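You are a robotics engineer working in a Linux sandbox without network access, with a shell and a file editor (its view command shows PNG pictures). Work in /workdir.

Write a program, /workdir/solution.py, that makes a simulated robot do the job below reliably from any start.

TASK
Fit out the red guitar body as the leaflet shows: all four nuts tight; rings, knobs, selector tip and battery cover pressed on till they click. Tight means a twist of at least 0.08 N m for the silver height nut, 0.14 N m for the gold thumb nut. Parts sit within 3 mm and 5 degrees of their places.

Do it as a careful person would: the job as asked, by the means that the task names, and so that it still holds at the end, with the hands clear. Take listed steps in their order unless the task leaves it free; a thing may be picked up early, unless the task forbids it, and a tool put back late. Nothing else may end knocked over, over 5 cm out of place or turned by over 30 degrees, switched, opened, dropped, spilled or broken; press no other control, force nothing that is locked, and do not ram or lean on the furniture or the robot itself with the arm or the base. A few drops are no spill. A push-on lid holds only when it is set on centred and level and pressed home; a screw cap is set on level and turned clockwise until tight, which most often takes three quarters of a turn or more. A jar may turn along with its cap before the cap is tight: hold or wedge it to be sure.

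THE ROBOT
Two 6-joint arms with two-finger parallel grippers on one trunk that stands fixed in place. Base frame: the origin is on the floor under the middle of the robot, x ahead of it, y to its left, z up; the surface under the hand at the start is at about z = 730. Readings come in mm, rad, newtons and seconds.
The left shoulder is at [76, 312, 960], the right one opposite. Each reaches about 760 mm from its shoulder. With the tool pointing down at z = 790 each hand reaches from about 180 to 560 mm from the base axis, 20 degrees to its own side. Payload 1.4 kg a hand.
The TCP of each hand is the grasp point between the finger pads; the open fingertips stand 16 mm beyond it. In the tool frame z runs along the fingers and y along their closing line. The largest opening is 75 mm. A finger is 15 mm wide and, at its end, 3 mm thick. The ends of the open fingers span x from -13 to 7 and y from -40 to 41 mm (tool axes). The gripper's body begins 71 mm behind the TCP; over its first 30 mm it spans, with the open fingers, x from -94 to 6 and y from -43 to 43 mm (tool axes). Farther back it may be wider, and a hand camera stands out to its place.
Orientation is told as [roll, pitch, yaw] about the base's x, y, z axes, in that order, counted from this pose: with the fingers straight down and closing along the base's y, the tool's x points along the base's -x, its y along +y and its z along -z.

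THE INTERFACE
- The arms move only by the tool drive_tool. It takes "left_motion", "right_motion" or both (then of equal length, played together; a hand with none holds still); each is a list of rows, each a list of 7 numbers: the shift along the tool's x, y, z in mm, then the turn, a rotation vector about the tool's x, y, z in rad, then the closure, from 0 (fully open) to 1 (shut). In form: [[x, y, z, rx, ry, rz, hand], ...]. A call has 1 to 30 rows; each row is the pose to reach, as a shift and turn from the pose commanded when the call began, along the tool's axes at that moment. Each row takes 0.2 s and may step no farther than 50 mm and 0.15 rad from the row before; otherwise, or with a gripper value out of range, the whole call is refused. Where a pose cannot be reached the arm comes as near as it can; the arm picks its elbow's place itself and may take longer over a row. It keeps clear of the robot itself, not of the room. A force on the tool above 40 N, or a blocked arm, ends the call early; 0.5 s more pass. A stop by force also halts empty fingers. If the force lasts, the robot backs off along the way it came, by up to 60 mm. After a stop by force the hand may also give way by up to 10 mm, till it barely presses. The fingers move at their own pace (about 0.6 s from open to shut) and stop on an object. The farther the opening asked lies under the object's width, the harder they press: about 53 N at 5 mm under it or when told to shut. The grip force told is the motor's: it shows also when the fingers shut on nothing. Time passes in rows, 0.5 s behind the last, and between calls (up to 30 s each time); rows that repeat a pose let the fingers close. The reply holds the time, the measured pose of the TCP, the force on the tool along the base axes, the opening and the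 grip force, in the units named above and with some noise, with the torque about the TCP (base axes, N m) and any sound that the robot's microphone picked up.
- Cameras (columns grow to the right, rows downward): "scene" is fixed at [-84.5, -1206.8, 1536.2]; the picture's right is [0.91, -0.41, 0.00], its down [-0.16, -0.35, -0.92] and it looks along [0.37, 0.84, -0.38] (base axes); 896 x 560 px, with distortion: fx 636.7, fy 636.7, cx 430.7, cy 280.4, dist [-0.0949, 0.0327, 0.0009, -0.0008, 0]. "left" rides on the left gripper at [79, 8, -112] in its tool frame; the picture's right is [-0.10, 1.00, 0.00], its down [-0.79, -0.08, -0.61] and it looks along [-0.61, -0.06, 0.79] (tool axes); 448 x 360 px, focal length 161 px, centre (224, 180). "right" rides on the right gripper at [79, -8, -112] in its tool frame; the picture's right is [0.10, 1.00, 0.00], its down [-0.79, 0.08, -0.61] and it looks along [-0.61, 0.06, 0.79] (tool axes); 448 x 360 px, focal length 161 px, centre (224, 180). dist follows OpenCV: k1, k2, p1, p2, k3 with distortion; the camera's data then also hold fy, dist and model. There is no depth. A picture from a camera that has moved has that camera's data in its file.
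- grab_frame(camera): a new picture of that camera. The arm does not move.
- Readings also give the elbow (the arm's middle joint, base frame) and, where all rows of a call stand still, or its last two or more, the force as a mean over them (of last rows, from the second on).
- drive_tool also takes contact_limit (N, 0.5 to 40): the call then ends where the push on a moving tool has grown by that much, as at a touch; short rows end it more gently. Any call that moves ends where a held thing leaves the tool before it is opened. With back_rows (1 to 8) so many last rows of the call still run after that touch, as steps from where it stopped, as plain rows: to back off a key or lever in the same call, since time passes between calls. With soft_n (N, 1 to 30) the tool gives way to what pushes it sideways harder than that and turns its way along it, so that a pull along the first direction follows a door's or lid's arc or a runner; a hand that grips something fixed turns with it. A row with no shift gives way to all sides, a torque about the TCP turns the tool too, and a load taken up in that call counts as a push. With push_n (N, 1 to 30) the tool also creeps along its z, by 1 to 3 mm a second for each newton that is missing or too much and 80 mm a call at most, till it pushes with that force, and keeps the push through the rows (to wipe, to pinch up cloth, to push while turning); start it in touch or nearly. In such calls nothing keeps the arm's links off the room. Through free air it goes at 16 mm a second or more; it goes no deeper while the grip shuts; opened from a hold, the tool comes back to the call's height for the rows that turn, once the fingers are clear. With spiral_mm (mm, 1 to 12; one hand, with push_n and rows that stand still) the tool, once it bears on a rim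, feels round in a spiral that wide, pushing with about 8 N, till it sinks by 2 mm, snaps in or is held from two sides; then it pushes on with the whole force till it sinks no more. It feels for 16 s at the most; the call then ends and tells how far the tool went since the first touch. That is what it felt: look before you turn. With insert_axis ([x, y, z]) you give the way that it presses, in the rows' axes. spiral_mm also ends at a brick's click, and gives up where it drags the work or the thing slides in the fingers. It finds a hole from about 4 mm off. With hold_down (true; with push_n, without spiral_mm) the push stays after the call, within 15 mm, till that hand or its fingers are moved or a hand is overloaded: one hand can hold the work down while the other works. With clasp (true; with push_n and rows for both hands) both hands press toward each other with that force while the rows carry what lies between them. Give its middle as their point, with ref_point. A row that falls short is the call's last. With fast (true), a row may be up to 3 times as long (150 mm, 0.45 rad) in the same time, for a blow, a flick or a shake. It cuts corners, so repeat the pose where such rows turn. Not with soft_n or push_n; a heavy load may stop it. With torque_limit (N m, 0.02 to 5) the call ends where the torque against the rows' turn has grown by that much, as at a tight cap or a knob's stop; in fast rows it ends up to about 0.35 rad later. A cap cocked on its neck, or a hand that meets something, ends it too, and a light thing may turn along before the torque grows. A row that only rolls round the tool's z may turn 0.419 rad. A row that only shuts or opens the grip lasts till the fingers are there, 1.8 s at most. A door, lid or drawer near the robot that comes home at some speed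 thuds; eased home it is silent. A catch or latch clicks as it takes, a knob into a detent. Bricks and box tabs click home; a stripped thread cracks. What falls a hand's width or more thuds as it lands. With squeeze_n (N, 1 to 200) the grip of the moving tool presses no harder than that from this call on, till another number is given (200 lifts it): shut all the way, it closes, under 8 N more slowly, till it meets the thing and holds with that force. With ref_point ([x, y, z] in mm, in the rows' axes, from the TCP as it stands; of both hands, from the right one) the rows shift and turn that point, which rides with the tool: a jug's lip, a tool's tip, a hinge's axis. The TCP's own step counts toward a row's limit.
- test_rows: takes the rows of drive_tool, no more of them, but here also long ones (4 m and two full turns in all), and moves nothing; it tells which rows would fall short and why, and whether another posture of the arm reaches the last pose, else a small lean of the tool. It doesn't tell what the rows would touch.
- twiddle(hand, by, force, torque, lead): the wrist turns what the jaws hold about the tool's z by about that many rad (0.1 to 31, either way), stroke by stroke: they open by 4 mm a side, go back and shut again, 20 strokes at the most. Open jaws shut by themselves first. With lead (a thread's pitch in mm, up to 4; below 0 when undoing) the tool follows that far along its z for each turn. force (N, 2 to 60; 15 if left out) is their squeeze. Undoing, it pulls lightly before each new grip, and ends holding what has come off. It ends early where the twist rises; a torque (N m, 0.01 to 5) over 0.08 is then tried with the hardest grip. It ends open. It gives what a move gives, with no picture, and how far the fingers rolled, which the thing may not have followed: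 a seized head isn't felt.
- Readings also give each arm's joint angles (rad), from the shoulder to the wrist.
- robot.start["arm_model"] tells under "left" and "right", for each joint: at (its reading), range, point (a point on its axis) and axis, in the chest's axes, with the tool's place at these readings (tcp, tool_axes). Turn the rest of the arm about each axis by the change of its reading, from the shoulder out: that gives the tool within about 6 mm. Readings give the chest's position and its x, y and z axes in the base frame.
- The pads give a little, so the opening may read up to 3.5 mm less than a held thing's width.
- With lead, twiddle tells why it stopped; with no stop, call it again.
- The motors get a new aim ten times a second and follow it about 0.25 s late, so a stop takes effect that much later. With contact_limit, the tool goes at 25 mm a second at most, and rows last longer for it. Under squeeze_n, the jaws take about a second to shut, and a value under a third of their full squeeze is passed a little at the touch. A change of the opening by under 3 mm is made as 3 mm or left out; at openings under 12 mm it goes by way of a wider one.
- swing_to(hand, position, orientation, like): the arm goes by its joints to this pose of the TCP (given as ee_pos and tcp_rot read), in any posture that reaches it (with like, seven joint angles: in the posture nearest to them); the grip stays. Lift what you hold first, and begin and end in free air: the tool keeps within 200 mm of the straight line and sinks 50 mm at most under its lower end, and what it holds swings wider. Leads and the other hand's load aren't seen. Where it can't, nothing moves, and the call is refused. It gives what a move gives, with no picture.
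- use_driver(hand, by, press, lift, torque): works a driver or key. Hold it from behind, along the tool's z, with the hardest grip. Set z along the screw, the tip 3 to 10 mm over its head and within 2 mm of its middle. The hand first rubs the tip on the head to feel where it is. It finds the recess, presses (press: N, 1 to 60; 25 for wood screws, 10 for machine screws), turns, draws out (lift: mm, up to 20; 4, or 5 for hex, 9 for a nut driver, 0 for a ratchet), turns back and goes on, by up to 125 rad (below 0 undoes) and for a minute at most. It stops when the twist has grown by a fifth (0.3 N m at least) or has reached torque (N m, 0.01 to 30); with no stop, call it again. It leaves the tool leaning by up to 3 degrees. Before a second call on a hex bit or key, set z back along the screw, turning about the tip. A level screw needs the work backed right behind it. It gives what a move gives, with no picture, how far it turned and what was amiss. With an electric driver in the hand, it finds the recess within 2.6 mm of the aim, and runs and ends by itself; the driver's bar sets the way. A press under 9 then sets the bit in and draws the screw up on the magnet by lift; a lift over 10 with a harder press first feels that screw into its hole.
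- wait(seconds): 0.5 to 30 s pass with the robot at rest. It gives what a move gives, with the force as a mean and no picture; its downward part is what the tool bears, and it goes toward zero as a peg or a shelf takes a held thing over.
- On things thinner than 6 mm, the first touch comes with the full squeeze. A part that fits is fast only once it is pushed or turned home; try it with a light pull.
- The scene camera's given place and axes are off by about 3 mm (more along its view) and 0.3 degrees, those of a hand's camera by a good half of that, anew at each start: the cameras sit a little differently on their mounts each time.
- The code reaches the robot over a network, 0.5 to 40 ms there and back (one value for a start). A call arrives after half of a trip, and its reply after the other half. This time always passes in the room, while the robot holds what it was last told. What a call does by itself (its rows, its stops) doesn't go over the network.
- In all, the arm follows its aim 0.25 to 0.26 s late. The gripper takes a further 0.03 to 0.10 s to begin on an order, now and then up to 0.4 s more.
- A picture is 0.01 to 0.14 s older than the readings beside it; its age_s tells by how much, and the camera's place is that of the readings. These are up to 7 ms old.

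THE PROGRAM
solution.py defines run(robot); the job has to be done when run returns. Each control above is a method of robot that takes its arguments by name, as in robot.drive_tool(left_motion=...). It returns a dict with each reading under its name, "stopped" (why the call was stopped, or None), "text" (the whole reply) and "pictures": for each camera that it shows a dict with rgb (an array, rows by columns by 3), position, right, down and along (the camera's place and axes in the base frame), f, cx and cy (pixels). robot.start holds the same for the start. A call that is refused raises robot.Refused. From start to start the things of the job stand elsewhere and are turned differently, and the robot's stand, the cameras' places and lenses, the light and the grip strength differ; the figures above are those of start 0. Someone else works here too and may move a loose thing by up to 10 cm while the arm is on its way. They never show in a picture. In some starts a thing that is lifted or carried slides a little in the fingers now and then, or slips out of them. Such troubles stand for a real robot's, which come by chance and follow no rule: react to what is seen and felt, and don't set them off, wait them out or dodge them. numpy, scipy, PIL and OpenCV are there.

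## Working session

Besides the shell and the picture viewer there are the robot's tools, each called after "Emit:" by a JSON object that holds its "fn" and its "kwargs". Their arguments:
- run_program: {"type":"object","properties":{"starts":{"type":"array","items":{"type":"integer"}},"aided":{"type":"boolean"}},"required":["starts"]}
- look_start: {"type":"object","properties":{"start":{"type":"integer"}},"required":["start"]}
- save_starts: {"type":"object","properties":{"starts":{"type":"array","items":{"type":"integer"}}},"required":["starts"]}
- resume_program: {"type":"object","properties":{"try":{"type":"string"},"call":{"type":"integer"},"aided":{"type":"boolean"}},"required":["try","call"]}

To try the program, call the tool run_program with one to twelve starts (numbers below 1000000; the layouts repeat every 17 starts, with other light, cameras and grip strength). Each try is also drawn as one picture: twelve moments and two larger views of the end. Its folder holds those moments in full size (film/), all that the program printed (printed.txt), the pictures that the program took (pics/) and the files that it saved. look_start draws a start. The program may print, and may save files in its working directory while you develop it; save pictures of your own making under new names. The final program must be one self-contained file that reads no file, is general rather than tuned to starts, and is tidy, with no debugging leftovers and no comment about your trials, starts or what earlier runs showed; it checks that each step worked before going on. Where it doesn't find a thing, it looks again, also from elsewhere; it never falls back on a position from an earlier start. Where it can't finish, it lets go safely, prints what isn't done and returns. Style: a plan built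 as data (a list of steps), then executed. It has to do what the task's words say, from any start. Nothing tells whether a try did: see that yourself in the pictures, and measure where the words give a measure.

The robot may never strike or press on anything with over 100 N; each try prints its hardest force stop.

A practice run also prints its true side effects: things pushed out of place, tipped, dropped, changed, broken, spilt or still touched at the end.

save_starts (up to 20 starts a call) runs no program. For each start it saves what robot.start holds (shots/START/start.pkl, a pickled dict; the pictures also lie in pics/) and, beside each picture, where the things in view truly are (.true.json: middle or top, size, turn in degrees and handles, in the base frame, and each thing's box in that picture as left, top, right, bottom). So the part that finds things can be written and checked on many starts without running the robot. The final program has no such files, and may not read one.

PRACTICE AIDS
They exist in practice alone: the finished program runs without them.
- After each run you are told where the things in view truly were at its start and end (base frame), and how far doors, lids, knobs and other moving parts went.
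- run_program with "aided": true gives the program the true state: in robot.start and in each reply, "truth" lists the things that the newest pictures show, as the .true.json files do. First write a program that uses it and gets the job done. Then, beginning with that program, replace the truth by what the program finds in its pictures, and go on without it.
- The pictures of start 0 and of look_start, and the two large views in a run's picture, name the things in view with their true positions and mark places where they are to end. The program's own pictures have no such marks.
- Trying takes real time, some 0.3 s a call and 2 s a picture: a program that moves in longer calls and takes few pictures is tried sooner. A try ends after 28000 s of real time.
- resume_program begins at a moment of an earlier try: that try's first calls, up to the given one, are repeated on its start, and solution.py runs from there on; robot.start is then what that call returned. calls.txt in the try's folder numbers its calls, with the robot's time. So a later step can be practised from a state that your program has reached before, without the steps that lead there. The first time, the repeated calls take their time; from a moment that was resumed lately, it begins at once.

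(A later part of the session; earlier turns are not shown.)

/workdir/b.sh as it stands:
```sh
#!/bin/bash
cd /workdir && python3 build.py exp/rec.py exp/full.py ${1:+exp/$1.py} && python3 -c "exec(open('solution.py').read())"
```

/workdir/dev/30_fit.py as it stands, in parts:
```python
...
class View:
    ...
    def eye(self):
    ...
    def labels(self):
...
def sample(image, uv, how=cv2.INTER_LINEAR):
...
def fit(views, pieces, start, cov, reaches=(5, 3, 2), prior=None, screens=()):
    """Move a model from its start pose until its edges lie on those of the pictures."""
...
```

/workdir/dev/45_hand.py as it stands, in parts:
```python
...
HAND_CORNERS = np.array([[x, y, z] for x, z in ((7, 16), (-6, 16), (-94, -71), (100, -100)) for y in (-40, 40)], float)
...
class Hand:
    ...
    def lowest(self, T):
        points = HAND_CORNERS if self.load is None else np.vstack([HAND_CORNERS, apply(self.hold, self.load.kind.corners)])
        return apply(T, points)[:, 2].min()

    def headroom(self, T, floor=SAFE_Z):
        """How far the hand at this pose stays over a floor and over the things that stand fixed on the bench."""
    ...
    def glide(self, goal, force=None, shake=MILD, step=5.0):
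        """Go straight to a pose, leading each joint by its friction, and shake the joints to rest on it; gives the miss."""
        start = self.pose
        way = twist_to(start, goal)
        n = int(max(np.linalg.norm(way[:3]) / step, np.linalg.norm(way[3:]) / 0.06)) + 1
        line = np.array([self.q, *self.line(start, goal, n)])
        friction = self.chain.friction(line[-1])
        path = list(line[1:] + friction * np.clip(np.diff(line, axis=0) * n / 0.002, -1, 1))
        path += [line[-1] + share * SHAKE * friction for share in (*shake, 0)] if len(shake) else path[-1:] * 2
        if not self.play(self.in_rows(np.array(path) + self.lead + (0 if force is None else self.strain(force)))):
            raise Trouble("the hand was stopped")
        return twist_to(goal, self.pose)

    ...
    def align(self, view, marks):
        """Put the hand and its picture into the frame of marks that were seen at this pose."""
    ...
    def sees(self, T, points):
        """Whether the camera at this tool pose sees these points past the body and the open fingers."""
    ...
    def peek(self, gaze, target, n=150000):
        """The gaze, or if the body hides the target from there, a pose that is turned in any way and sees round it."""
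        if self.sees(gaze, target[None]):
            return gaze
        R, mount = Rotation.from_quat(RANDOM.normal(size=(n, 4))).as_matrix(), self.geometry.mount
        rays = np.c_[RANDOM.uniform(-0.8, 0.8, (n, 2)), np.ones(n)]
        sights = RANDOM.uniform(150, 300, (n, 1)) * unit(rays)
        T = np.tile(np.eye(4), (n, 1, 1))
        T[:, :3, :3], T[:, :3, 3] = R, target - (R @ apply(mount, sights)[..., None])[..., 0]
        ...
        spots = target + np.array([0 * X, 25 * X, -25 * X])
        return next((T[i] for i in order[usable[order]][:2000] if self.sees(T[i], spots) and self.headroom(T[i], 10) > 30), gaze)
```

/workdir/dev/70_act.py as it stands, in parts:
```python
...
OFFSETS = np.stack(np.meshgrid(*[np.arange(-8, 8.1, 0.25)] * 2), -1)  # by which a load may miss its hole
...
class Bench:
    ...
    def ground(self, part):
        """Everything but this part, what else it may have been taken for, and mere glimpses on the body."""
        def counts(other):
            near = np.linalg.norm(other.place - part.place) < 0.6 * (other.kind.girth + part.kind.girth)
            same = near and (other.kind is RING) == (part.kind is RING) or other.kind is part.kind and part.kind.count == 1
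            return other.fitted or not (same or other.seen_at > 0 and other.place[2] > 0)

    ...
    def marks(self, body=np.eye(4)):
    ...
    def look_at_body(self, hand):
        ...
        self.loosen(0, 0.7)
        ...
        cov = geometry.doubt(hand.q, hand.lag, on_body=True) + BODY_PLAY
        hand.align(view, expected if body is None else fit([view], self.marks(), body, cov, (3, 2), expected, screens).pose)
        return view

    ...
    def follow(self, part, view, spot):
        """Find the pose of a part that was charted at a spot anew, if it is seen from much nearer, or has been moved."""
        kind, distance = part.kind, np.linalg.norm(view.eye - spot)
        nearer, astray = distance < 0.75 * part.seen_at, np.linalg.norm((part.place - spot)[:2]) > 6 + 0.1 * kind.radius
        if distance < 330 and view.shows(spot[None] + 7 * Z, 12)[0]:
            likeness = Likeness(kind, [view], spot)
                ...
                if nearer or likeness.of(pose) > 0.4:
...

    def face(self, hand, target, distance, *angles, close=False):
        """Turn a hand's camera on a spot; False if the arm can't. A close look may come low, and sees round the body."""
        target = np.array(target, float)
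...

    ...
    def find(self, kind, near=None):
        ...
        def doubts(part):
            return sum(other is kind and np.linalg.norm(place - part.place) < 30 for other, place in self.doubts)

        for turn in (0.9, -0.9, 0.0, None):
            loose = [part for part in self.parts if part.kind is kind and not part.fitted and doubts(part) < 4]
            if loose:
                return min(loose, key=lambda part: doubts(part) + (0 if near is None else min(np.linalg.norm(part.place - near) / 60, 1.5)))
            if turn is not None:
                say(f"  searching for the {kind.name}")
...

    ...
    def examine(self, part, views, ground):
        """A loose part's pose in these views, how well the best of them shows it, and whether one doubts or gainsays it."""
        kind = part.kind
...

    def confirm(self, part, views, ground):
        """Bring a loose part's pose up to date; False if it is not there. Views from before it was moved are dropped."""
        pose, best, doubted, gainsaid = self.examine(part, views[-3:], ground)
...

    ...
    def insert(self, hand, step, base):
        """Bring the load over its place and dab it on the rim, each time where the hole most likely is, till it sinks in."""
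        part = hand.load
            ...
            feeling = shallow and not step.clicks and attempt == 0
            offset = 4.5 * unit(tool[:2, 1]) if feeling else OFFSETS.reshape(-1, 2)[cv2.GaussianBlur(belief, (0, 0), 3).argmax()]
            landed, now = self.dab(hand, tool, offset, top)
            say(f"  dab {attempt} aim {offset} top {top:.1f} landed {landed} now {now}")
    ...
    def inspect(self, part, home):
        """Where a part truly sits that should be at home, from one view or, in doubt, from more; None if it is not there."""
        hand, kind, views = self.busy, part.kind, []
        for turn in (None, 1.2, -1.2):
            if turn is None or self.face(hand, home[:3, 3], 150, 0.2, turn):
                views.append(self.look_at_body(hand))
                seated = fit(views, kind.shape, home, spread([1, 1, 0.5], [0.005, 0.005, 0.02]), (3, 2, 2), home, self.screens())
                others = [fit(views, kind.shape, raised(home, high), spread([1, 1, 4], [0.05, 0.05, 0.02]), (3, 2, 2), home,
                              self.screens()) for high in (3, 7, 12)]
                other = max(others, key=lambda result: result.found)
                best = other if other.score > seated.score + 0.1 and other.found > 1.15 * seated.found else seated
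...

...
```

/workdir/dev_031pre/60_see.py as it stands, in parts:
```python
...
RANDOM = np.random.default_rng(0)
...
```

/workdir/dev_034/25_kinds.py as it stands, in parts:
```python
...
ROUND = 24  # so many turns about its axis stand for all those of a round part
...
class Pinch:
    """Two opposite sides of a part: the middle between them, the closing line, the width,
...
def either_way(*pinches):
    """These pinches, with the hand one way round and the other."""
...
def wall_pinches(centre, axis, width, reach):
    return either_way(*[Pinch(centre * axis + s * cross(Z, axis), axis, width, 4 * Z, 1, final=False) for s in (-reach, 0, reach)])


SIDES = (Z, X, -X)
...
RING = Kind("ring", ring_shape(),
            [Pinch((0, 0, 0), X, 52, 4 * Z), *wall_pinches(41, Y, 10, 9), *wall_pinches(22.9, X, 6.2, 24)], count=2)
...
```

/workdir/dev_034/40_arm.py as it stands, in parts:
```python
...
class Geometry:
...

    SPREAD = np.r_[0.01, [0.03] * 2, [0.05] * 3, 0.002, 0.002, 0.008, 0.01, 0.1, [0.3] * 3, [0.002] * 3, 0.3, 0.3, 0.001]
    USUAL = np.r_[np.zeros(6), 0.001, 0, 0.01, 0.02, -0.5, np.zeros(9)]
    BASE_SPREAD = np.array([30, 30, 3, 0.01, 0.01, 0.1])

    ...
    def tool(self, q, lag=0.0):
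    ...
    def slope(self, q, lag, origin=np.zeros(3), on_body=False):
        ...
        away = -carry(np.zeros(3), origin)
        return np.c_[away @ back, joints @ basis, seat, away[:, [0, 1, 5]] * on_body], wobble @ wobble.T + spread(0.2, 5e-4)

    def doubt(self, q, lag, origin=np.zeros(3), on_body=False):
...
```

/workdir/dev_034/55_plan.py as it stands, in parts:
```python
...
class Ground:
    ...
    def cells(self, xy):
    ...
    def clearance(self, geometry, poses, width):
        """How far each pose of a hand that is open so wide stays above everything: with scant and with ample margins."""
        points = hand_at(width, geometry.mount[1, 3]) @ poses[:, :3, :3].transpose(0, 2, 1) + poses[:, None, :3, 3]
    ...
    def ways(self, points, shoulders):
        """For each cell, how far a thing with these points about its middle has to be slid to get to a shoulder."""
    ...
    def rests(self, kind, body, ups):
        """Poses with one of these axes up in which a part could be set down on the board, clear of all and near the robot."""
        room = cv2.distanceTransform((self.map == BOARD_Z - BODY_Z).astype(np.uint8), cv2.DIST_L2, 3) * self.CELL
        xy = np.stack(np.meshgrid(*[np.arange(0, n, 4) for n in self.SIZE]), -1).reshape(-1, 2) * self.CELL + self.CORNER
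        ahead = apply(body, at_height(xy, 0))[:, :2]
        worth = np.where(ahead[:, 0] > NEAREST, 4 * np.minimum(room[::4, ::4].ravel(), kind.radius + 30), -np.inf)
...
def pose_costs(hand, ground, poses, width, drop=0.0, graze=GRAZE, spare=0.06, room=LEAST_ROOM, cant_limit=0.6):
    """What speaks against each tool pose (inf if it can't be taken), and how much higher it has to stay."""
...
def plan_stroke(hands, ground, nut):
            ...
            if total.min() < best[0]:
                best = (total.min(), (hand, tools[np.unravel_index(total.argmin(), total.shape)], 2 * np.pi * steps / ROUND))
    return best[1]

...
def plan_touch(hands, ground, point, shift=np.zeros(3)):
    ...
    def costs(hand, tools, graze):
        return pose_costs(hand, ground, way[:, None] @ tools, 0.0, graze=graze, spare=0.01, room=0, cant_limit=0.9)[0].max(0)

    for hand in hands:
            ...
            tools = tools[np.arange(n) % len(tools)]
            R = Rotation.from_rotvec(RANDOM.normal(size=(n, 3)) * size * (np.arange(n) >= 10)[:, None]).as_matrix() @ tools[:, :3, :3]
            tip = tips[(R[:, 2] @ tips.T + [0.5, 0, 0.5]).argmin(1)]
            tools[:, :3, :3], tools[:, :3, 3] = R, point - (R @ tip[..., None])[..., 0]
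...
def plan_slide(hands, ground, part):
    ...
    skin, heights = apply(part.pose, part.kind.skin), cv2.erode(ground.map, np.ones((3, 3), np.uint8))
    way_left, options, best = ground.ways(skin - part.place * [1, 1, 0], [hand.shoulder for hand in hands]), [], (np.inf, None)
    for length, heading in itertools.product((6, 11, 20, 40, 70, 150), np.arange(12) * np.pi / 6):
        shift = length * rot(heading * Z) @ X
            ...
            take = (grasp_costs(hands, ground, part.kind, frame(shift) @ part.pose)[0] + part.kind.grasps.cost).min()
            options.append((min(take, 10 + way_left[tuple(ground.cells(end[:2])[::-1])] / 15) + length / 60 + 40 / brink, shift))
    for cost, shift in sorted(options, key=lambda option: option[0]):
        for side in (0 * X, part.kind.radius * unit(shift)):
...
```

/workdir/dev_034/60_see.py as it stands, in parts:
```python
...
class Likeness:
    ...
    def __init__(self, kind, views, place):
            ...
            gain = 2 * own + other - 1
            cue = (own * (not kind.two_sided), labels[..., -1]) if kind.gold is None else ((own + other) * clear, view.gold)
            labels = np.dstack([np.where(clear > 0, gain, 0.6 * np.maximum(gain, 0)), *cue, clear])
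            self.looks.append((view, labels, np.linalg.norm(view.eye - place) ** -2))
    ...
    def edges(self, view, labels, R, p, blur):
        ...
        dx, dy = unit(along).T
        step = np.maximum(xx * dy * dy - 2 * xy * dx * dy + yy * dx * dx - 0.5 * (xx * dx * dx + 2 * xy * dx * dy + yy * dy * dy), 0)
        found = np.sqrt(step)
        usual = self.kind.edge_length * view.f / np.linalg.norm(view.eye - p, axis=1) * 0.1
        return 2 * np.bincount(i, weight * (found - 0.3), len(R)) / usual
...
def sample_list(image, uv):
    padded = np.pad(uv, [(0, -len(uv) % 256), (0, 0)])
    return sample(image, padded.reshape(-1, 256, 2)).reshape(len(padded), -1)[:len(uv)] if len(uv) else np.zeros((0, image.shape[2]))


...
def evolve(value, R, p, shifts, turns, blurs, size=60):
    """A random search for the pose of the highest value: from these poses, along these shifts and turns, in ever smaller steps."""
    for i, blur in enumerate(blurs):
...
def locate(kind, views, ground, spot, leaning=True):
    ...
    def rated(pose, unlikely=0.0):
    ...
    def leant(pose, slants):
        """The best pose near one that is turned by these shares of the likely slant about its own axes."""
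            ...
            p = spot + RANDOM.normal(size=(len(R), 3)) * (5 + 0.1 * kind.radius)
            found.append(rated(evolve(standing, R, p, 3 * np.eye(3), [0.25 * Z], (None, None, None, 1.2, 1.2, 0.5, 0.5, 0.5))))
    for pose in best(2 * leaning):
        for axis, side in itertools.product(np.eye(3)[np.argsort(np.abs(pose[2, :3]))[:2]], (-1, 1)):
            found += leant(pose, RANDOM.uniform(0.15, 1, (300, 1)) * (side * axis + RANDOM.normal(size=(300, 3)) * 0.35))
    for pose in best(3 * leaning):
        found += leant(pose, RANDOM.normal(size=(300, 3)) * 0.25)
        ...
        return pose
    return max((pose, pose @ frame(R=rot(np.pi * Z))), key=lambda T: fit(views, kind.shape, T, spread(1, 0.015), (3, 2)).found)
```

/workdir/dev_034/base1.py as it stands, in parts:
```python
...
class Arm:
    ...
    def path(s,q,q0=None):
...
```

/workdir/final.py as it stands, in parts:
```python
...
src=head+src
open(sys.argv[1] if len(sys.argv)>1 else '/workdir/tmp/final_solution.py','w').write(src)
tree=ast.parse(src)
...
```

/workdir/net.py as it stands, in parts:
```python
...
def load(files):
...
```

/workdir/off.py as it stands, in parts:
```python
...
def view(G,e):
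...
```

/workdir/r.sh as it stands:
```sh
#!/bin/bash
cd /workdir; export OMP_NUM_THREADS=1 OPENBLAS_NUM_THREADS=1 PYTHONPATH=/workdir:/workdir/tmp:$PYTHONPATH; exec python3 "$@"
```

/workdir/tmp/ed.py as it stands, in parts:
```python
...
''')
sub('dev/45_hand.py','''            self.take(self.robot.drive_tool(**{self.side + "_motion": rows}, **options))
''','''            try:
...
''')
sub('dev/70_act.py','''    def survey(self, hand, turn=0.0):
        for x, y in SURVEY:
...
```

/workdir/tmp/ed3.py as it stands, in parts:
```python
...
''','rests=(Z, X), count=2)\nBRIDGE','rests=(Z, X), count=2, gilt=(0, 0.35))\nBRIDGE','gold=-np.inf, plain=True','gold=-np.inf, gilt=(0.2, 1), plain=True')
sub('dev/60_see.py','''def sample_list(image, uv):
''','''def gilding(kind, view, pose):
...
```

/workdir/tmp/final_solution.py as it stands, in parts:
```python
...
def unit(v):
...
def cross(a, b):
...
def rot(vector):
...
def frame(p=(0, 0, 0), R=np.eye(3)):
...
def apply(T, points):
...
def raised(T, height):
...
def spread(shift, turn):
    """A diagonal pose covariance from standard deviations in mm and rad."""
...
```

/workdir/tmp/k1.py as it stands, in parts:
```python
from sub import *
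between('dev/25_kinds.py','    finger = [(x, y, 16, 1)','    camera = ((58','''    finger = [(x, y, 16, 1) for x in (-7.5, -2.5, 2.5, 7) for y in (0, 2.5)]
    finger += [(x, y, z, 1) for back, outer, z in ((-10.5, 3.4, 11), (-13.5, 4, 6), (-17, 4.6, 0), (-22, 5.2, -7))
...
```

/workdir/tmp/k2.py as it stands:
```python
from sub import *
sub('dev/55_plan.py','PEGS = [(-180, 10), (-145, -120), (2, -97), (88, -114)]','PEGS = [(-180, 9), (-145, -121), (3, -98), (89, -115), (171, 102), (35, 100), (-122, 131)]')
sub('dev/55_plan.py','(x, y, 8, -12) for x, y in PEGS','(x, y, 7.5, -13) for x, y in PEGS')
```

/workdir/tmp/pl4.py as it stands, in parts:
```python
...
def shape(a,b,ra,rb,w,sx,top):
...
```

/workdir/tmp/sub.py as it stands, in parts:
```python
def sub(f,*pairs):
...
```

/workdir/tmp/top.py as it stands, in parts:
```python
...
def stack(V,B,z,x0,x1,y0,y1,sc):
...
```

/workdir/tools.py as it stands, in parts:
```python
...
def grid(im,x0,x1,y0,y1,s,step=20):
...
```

```bash
cd /workdir && cat > tmp/wrap1.py <<'EOF'
import sys; sys.path.insert(0,'/workdir/tmp')
from sub import sub
sub('dev/25_kinds.py',
'''    return either_way(*[Pinch(centre * axis + s * cross(Z, axis), axis, width, 4 * Z, 1, final=False) for s in (-reach, 0, reach)])
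''','''    return either_way(*[Pinch(centre * axis + s * cross(Z, axis), axis, width, 4 * Z, 1, final=False)
                        for s in (-reach, 0, reach)])
''')
sub('dev/40_arm.py',
'''    SPREAD = np.r_[0.01, [0.03] * 2, [0.05] * 3, 0.002, 0.002, 0.008, 0.01, 0.1, [0.3] * 3, [0.002] * 3, 0.3, 0.3, 0.001]
''','''    SPREAD = np.r_[0.01, [0.03] * 2, [0.05] * 3, 0.002, 0.002, 0.008, 0.01, 0.1,
                   [0.3] * 3, [0.002] * 3, 0.3, 0.3, 0.001]
''',
'''        return np.c_[away @ back, joints @ basis, seat, away[:, [0, 1, 5]] * on_body], wobble @ wobble.T + spread(0.2, 5e-4)
''','''        rates = np.c_[away @ back, joints @ basis, seat, away[:, [0, 1, 5]] * on_body]
        return rates, wobble @ wobble.T + spread(0.2, 5e-4)
''')
sub('dev/45_hand.py',
'''        points = HAND_CORNERS if self.load is None else np.vstack([HAND_CORNERS, apply(self.hold, self.load.kind.corners)])
        return apply(T, points)[:, 2].min()
''','''        load = [] if self.load is None else [apply(self.hold, self.load.kind.corners)]
        return apply(T, np.vstack([HAND_CORNERS, *load]))[:, 2].min()
''',
'''"""Go straight to a pose, leading each joint by its friction, and shake the joints to rest on it; gives the miss."""''',
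'''"""Go straight to a pose, leading the joints by their friction, and shake them to rest; gives the miss."""''',
'''        return next((T[i] for i in order[usable[order]][:2000] if self.sees(T[i], spots) and self.headroom(T[i], 10) > 30), gaze)
''','''        nearest = T[order[usable[order]][:2000]]
        return next((pose for pose in nearest if self.sees(pose, spots) and self.headroom(pose, 10) > 30), gaze)
''')
sub('dev/55_plan.py',
'''"""How far each pose of a hand that is open so wide stays above everything: with scant and with ample margins."""''',
'''"""How far each pose of a hand that is open so wide stays above everything, with scant and ample margins."""''',
'''"""Poses with one of these axes up in which a part could be set down on the board, clear of all and near the robot."""''',
'''"""Poses with one of these axes up in which a part could stand on the board, in the clear and in reach."""''',
'''        xy = np.stack(np.meshgrid(*[np.arange(0, n, 4) for n in self.SIZE]), -1).reshape(-1, 2) * self.CELL + self.CORNER
''','''        grid = np.stack(np.meshgrid(*[np.arange(0, n, 4) for n in self.SIZE]), -1)
        xy = grid.reshape(-1, 2) * self.CELL + self.CORNER
''',
'''                best = (total.min(), (hand, tools[np.unravel_index(total.argmin(), total.shape)], 2 * np.pi * steps / ROUND))
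''','''                tool = tools[np.unravel_index(total.argmin(), total.shape)]
                best = (total.min(), (hand, tool, 2 * np.pi * steps / ROUND))
''',
'''        return pose_costs(hand, ground, way[:, None] @ tools, 0.0, graze=graze, spare=0.01, room=0, cant_limit=0.9)[0].max(0)
''','''        cost, _ = pose_costs(hand, ground, way[:, None] @ tools, 0.0, graze=graze, spare=0.01, room=0, cant_limit=0.9)
        return cost.max(0)
''',
'''            R = Rotation.from_rotvec(RANDOM.normal(size=(n, 3)) * size * (np.arange(n) >= 10)[:, None]).as_matrix() @ tools[:, :3, :3]
''','''            turns = RANDOM.normal(size=(n, 3)) * size * (np.arange(n) >= 10)[:, None]
            R = Rotation.from_rotvec(turns).as_matrix() @ tools[:, :3, :3]
''',
'''    way_left, options, best = ground.ways(skin - part.place * [1, 1, 0], [hand.shoulder for hand in hands]), [], (np.inf, None)
''','''    way_left = ground.ways(skin - part.place * [1, 1, 0], [hand.shoulder for hand in hands])
    options, best = [], (np.inf, None)
''',
'''            options.append((min(take, 10 + way_left[tuple(ground.cells(end[:2])[::-1])] / 15) + length / 60 + 40 / brink, shift))
''','''            slide_on = 10 + way_left[tuple(ground.cells(end[:2])[::-1])] / 15
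            options.append((min(take, slide_on) + length / 60 + 40 / brink, shift))
''')
sub('dev/60_see.py',
'''            cue = (own * (not kind.two_sided), labels[..., -1]) if kind.gold is None else ((own + other) * clear, view.gold)
''','''            if kind.gold is None:
                cue = own * (not kind.two_sided), labels[..., -1]
            else:
                cue = (own + other) * clear, view.gold
''',
'''        step = np.maximum(xx * dy * dy - 2 * xy * dx * dy + yy * dx * dx - 0.5 * (xx * dx * dx + 2 * xy * dx * dy + yy * dy * dy), 0)
        found = np.sqrt(step)
''','''        across, lengthwise = xx * dy * dy - 2 * xy * dx * dy + yy * dx * dx, xx * dx * dx + 2 * xy * dx * dy + yy * dy * dy
        found = np.sqrt(np.maximum(across - 0.5 * lengthwise, 0))
'''.replace('''        across, lengthwise = xx * dy * dy - 2 * xy * dx * dy + yy * dx * dx, xx * dx * dx + 2 * xy * dx * dy + yy * dy * dy
''','''        across = xx * dy * dy - 2 * xy * dx * dy + yy * dx * dx
        lengthwise = xx * dx * dx + 2 * xy * dx * dy + yy * dy * dy
'''),
'''    padded = np.pad(uv, [(0, -len(uv) % 256), (0, 0)])
    return sample(image, padded.reshape(-1, 256, 2)).reshape(len(padded), -1)[:len(uv)] if len(uv) else np.zeros((0, image.shape[2]))
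''','''    if not len(uv):
        return np.zeros((0, image.shape[2]))
    padded = np.pad(uv, [(0, -len(uv) % 256), (0, 0)])
    return sample(image, padded.reshape(-1, 256, 2)).reshape(len(padded), -1)[:len(uv)]
''',
'''"""A random search for the pose of the highest value: from these poses, along these shifts and turns, in ever smaller steps."""''',
'''"""A random search for the best pose: from these poses, along these shifts and turns, in ever smaller steps."""''',
'''            found.append(rated(evolve(standing, R, p, 3 * np.eye(3), [0.25 * Z], (None, None, None, 1.2, 1.2, 0.5, 0.5, 0.5))))
''','''            blurs = (None, None, None, 1.2, 1.2, 0.5, 0.5, 0.5)
            found.append(rated(evolve(standing, R, p, 3 * np.eye(3), [0.25 * Z], blurs)))
''',
'''            found += leant(pose, RANDOM.uniform(0.15, 1, (300, 1)) * (side * axis + RANDOM.normal(size=(300, 3)) * 0.35))
''','''            shares = RANDOM.uniform(0.15, 1, (300, 1))
            found += leant(pose, shares * (side * axis + RANDOM.normal(size=(300, 3)) * 0.35))
''',
'''    return max((pose, pose @ frame(R=rot(np.pi * Z))), key=lambda T: fit(views, kind.shape, T, spread(1, 0.015), (3, 2)).found)
''','''    return max((pose, pose @ frame(R=rot(np.pi * Z))),
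               key=lambda T: fit(views, kind.shape, T, spread(1, 0.015), (3, 2)).found)
''')
sub('dev/70_act.py',
'''            same = near and (other.kind is RING) == (part.kind is RING) or other.kind is part.kind and part.kind.count == 1
''','''            only = other.kind is part.kind and part.kind.count == 1
            same = only or near and (other.kind is RING) == (part.kind is RING)
''',
'''        hand.align(view, expected if body is None else fit([view], self.marks(), body, cov, (3, 2), expected, screens).pose)
''','''        body = expected if body is None else fit([view], self.marks(), body, cov, (3, 2), expected, screens).pose
        hand.align(view, body)
''',
'''"""Find the pose of a part that was charted at a spot anew, if it is seen from much nearer, or has been moved."""''',
'''"""Find the pose of a part that was charted at a spot anew, if it is seen from much nearer or has moved."""''',
'''        nearer, astray = distance < 0.75 * part.seen_at, np.linalg.norm((part.place - spot)[:2]) > 6 + 0.1 * kind.radius
''','''        nearer, astray = distance < 0.75 * part.seen_at, np.linalg.norm((part.place - spot)[:2]) > 6 + 0.1 * kind.radius
''',
'''"""Turn a hand's camera on a spot; False if the arm can't. A close look may come low, and sees round the body."""''',
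'''"""Turn a hand's camera on a spot; False if the arm can't. A close look may come low and see round the body."""''',
'''            return sum(other is kind and np.linalg.norm(place - part.place) < 30 for other, place in self.doubts)

''','''            return sum(other is kind and np.linalg.norm(place - part.place) < 30 for other, place in self.doubts)

        def rank(part):
            return doubts(part) + (0 if near is None else min(np.linalg.norm(part.place - near) / 60, 1.5))

''',
'''                return min(loose, key=lambda part: doubts(part) + (0 if near is None else min(np.linalg.norm(part.place - near) / 60, 1.5)))
''','''                return min(loose, key=rank)
''',
'''"""A loose part's pose in these views, how well the best of them shows it, and whether one doubts or gainsays it."""''',
'''"""A loose part's pose in these views, how well the best one shows it, and if one doubts or gainsays it."""''',
'''"""Bring a loose part's pose up to date; False if it is not there. Views from before it was moved are dropped."""''',
'''"""Bring a loose part's pose up to date; False if it is not there. Views from before it moved are dropped."""''',
'''"""Bring the load over its place and dab it on the rim, each time where the hole most likely is, till it sinks in."""''',
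'''"""Bring the load over its place and dab it on the rim, where the hole most likely is, till it sinks in."""''',
'''            offset = 4.5 * unit(tool[:2, 1]) if feeling else OFFSETS.reshape(-1, 2)[cv2.GaussianBlur(belief, (0, 0), 3).argmax()]
''','''            likeliest = OFFSETS.reshape(-1, 2)[cv2.GaussianBlur(belief, (0, 0), 3).argmax()]
            offset = 4.5 * unit(tool[:2, 1]) if feeling else likeliest
''',
'''"""Where a part truly sits that should be at home, from one view or, in doubt, from more; None if it is not there."""
        hand, kind, views = self.busy, part.kind, []
''','''"""Where a part sits that should be at home, from one view or, in doubt, more; None if it is not there."""
        hand, kind, views, screens = self.busy, part.kind, [], self.screens()
        tight, wide = spread([1, 1, 0.5], [0.005, 0.005, 0.02]), spread([1, 1, 4], [0.05, 0.05, 0.02])
''',
'''                seated = fit(views, kind.shape, home, spread([1, 1, 0.5], [0.005, 0.005, 0.02]), (3, 2, 2), home, self.screens())
                others = [fit(views, kind.shape, raised(home, high), spread([1, 1, 4], [0.05, 0.05, 0.02]), (3, 2, 2), home,
                              self.screens()) for high in (3, 7, 12)]
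''','''                seated = fit(views, kind.shape, home, tight, (3, 2, 2), home, screens)
                others = [fit(views, kind.shape, raised(home, z), wide, (3, 2, 2), home, screens) for z in (3, 7, 12)]
''')
EOF
python3 tmp/wrap1.py; awk 'length>120 {print FILENAME": "FNR": "$0}' dev/[1-8]*.py | grep -v "say(\|note("; ./b.sh; python3 final.py; cat tmp/smoke.py | head -40
```

```text
2544 lines; long 0 max 120 bytes 230051
"runs the fitting code against a perfect arm"
from rl import *
import lib
d=readlog('/workdir/runs/029_start119'); G=geos(d)
class R:
    start=d['start']; truth=None
    class Refused(Exception): pass
    def __init__(s): s.T={k:read_pose(s.start,k) for k in G}; s.w={k:75. for k in G}; s.rows=s.calls=0; s.tq=0; s.heard=None; s.part=20
    def rep(s):
        r={'stopped':None,'text':'','heard':s.heard}; s.heard=None; s.calls+=1
        for k,T in s.T.items(): r.update({k+'_ee_pos':T[:3,3].tolist(),k+'_tcp_rot':Rotation.from_matrix(T[:3,:3]@DOWN).as_euler('xyz').tolist(),k+'_width':s.w[k],k+'_joint angles':[0]*7,k+'_ft_force':[0,0,0],k+'_wrist_torque':[0,0,s.tq() if s.tq else 0.]})
        return r
    def drive_tool(s,**kw):
        k='left' if 'left_motion' in kw else 'right'; rows=np.array(kw[k+'_motion']); P=[np.eye(4)]+[frame(r[:3],rot(r[3:6])) for r in rows]
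        m=np.array([twist_to(a,b) for a,b in zip(P,P[1:])]); assert np.linalg.norm(m[:,:3],axis=1).max()<50 and np.linalg.norm(m[:,3:],axis=1).max()<.15
        s.T[k]=s.T[k]@P[-1]; s.rows+=len(rows); s.w[k]=max(s.part-1.3,75*(1-rows[-1,6])); return s.rep()
    def swing_to(s,**kw): return s.rep()
lib.last_stop=lib.truth_only=lib.against_truth=lambda *a:''
r=R(); b=Bench(r)
for h in b.hands: h.geometry.body=G[h.side].body; h.geometry.errors=np.r_[G[h.side].errors,0,0,0]; h.ground=b.bare; h.travel(PARKED,0)
b.look=b.look_at_body=lambda h:None; b.refit_load=lambda *a:0.; b.refit_base=lambda h,v,p:p.pose; b.inspect=lambda p,home:home
press=Hand.press
def press2(h,*a): r.heard='snap'; press(h,*a)
Hand.press=press2
def fetch(step,goal):
    part=Part(step.kind,resting(step.kind,np.eye(3),np.array([-200.,-130,-36]))); b.parts.append(part)
    m=plan_move(b.hands,b.ground(part),part,step,goal,None,1e3); b.use(m.hand); m.hand.travel(raised(m.tool,40)); r.part=m.width
    b.chart=Chart(b.bare,m.hand.geometry.body); b.pick(part,m); return m.hand
b.fetch=fetch
PLAN[4].entry=PLAN[5].entry=7; b.reject=lambda *a:print('reject')
for step in PLAN[3:]:
    n=r.rows,r.calls; r.tq=lambda:.5 if step.thread and b.parts[-1].turned>37.7 else 0.
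    b.recover=lambda:1/0; do_step(b,step); print(step.kind.name,r.rows-n[0],r.calls-n[1],flush=True)
```

```bash
cd /workdir && timeout 500 ./r.sh tmp/smoke.py 2>&1 | grep -v "^ " | tail -20; ./b.sh; tail -2 tmp/net6.txt
```

```text
bridge 135 16
reject
thumb nut 1430 174
reject
thumb nut 1267 140
silver pickup 99 13
black pickup 96 13
ring 108 15
ring 108 15
battery 98 13
selector 106 13
control plate 112 14
battery cover 115 15
selector tip 118 15
knob 106 15
knob 99 15
25000 3518s loss 0.2062 up 0.161 
30000 3990s loss 0.1918 up 0.180 
```

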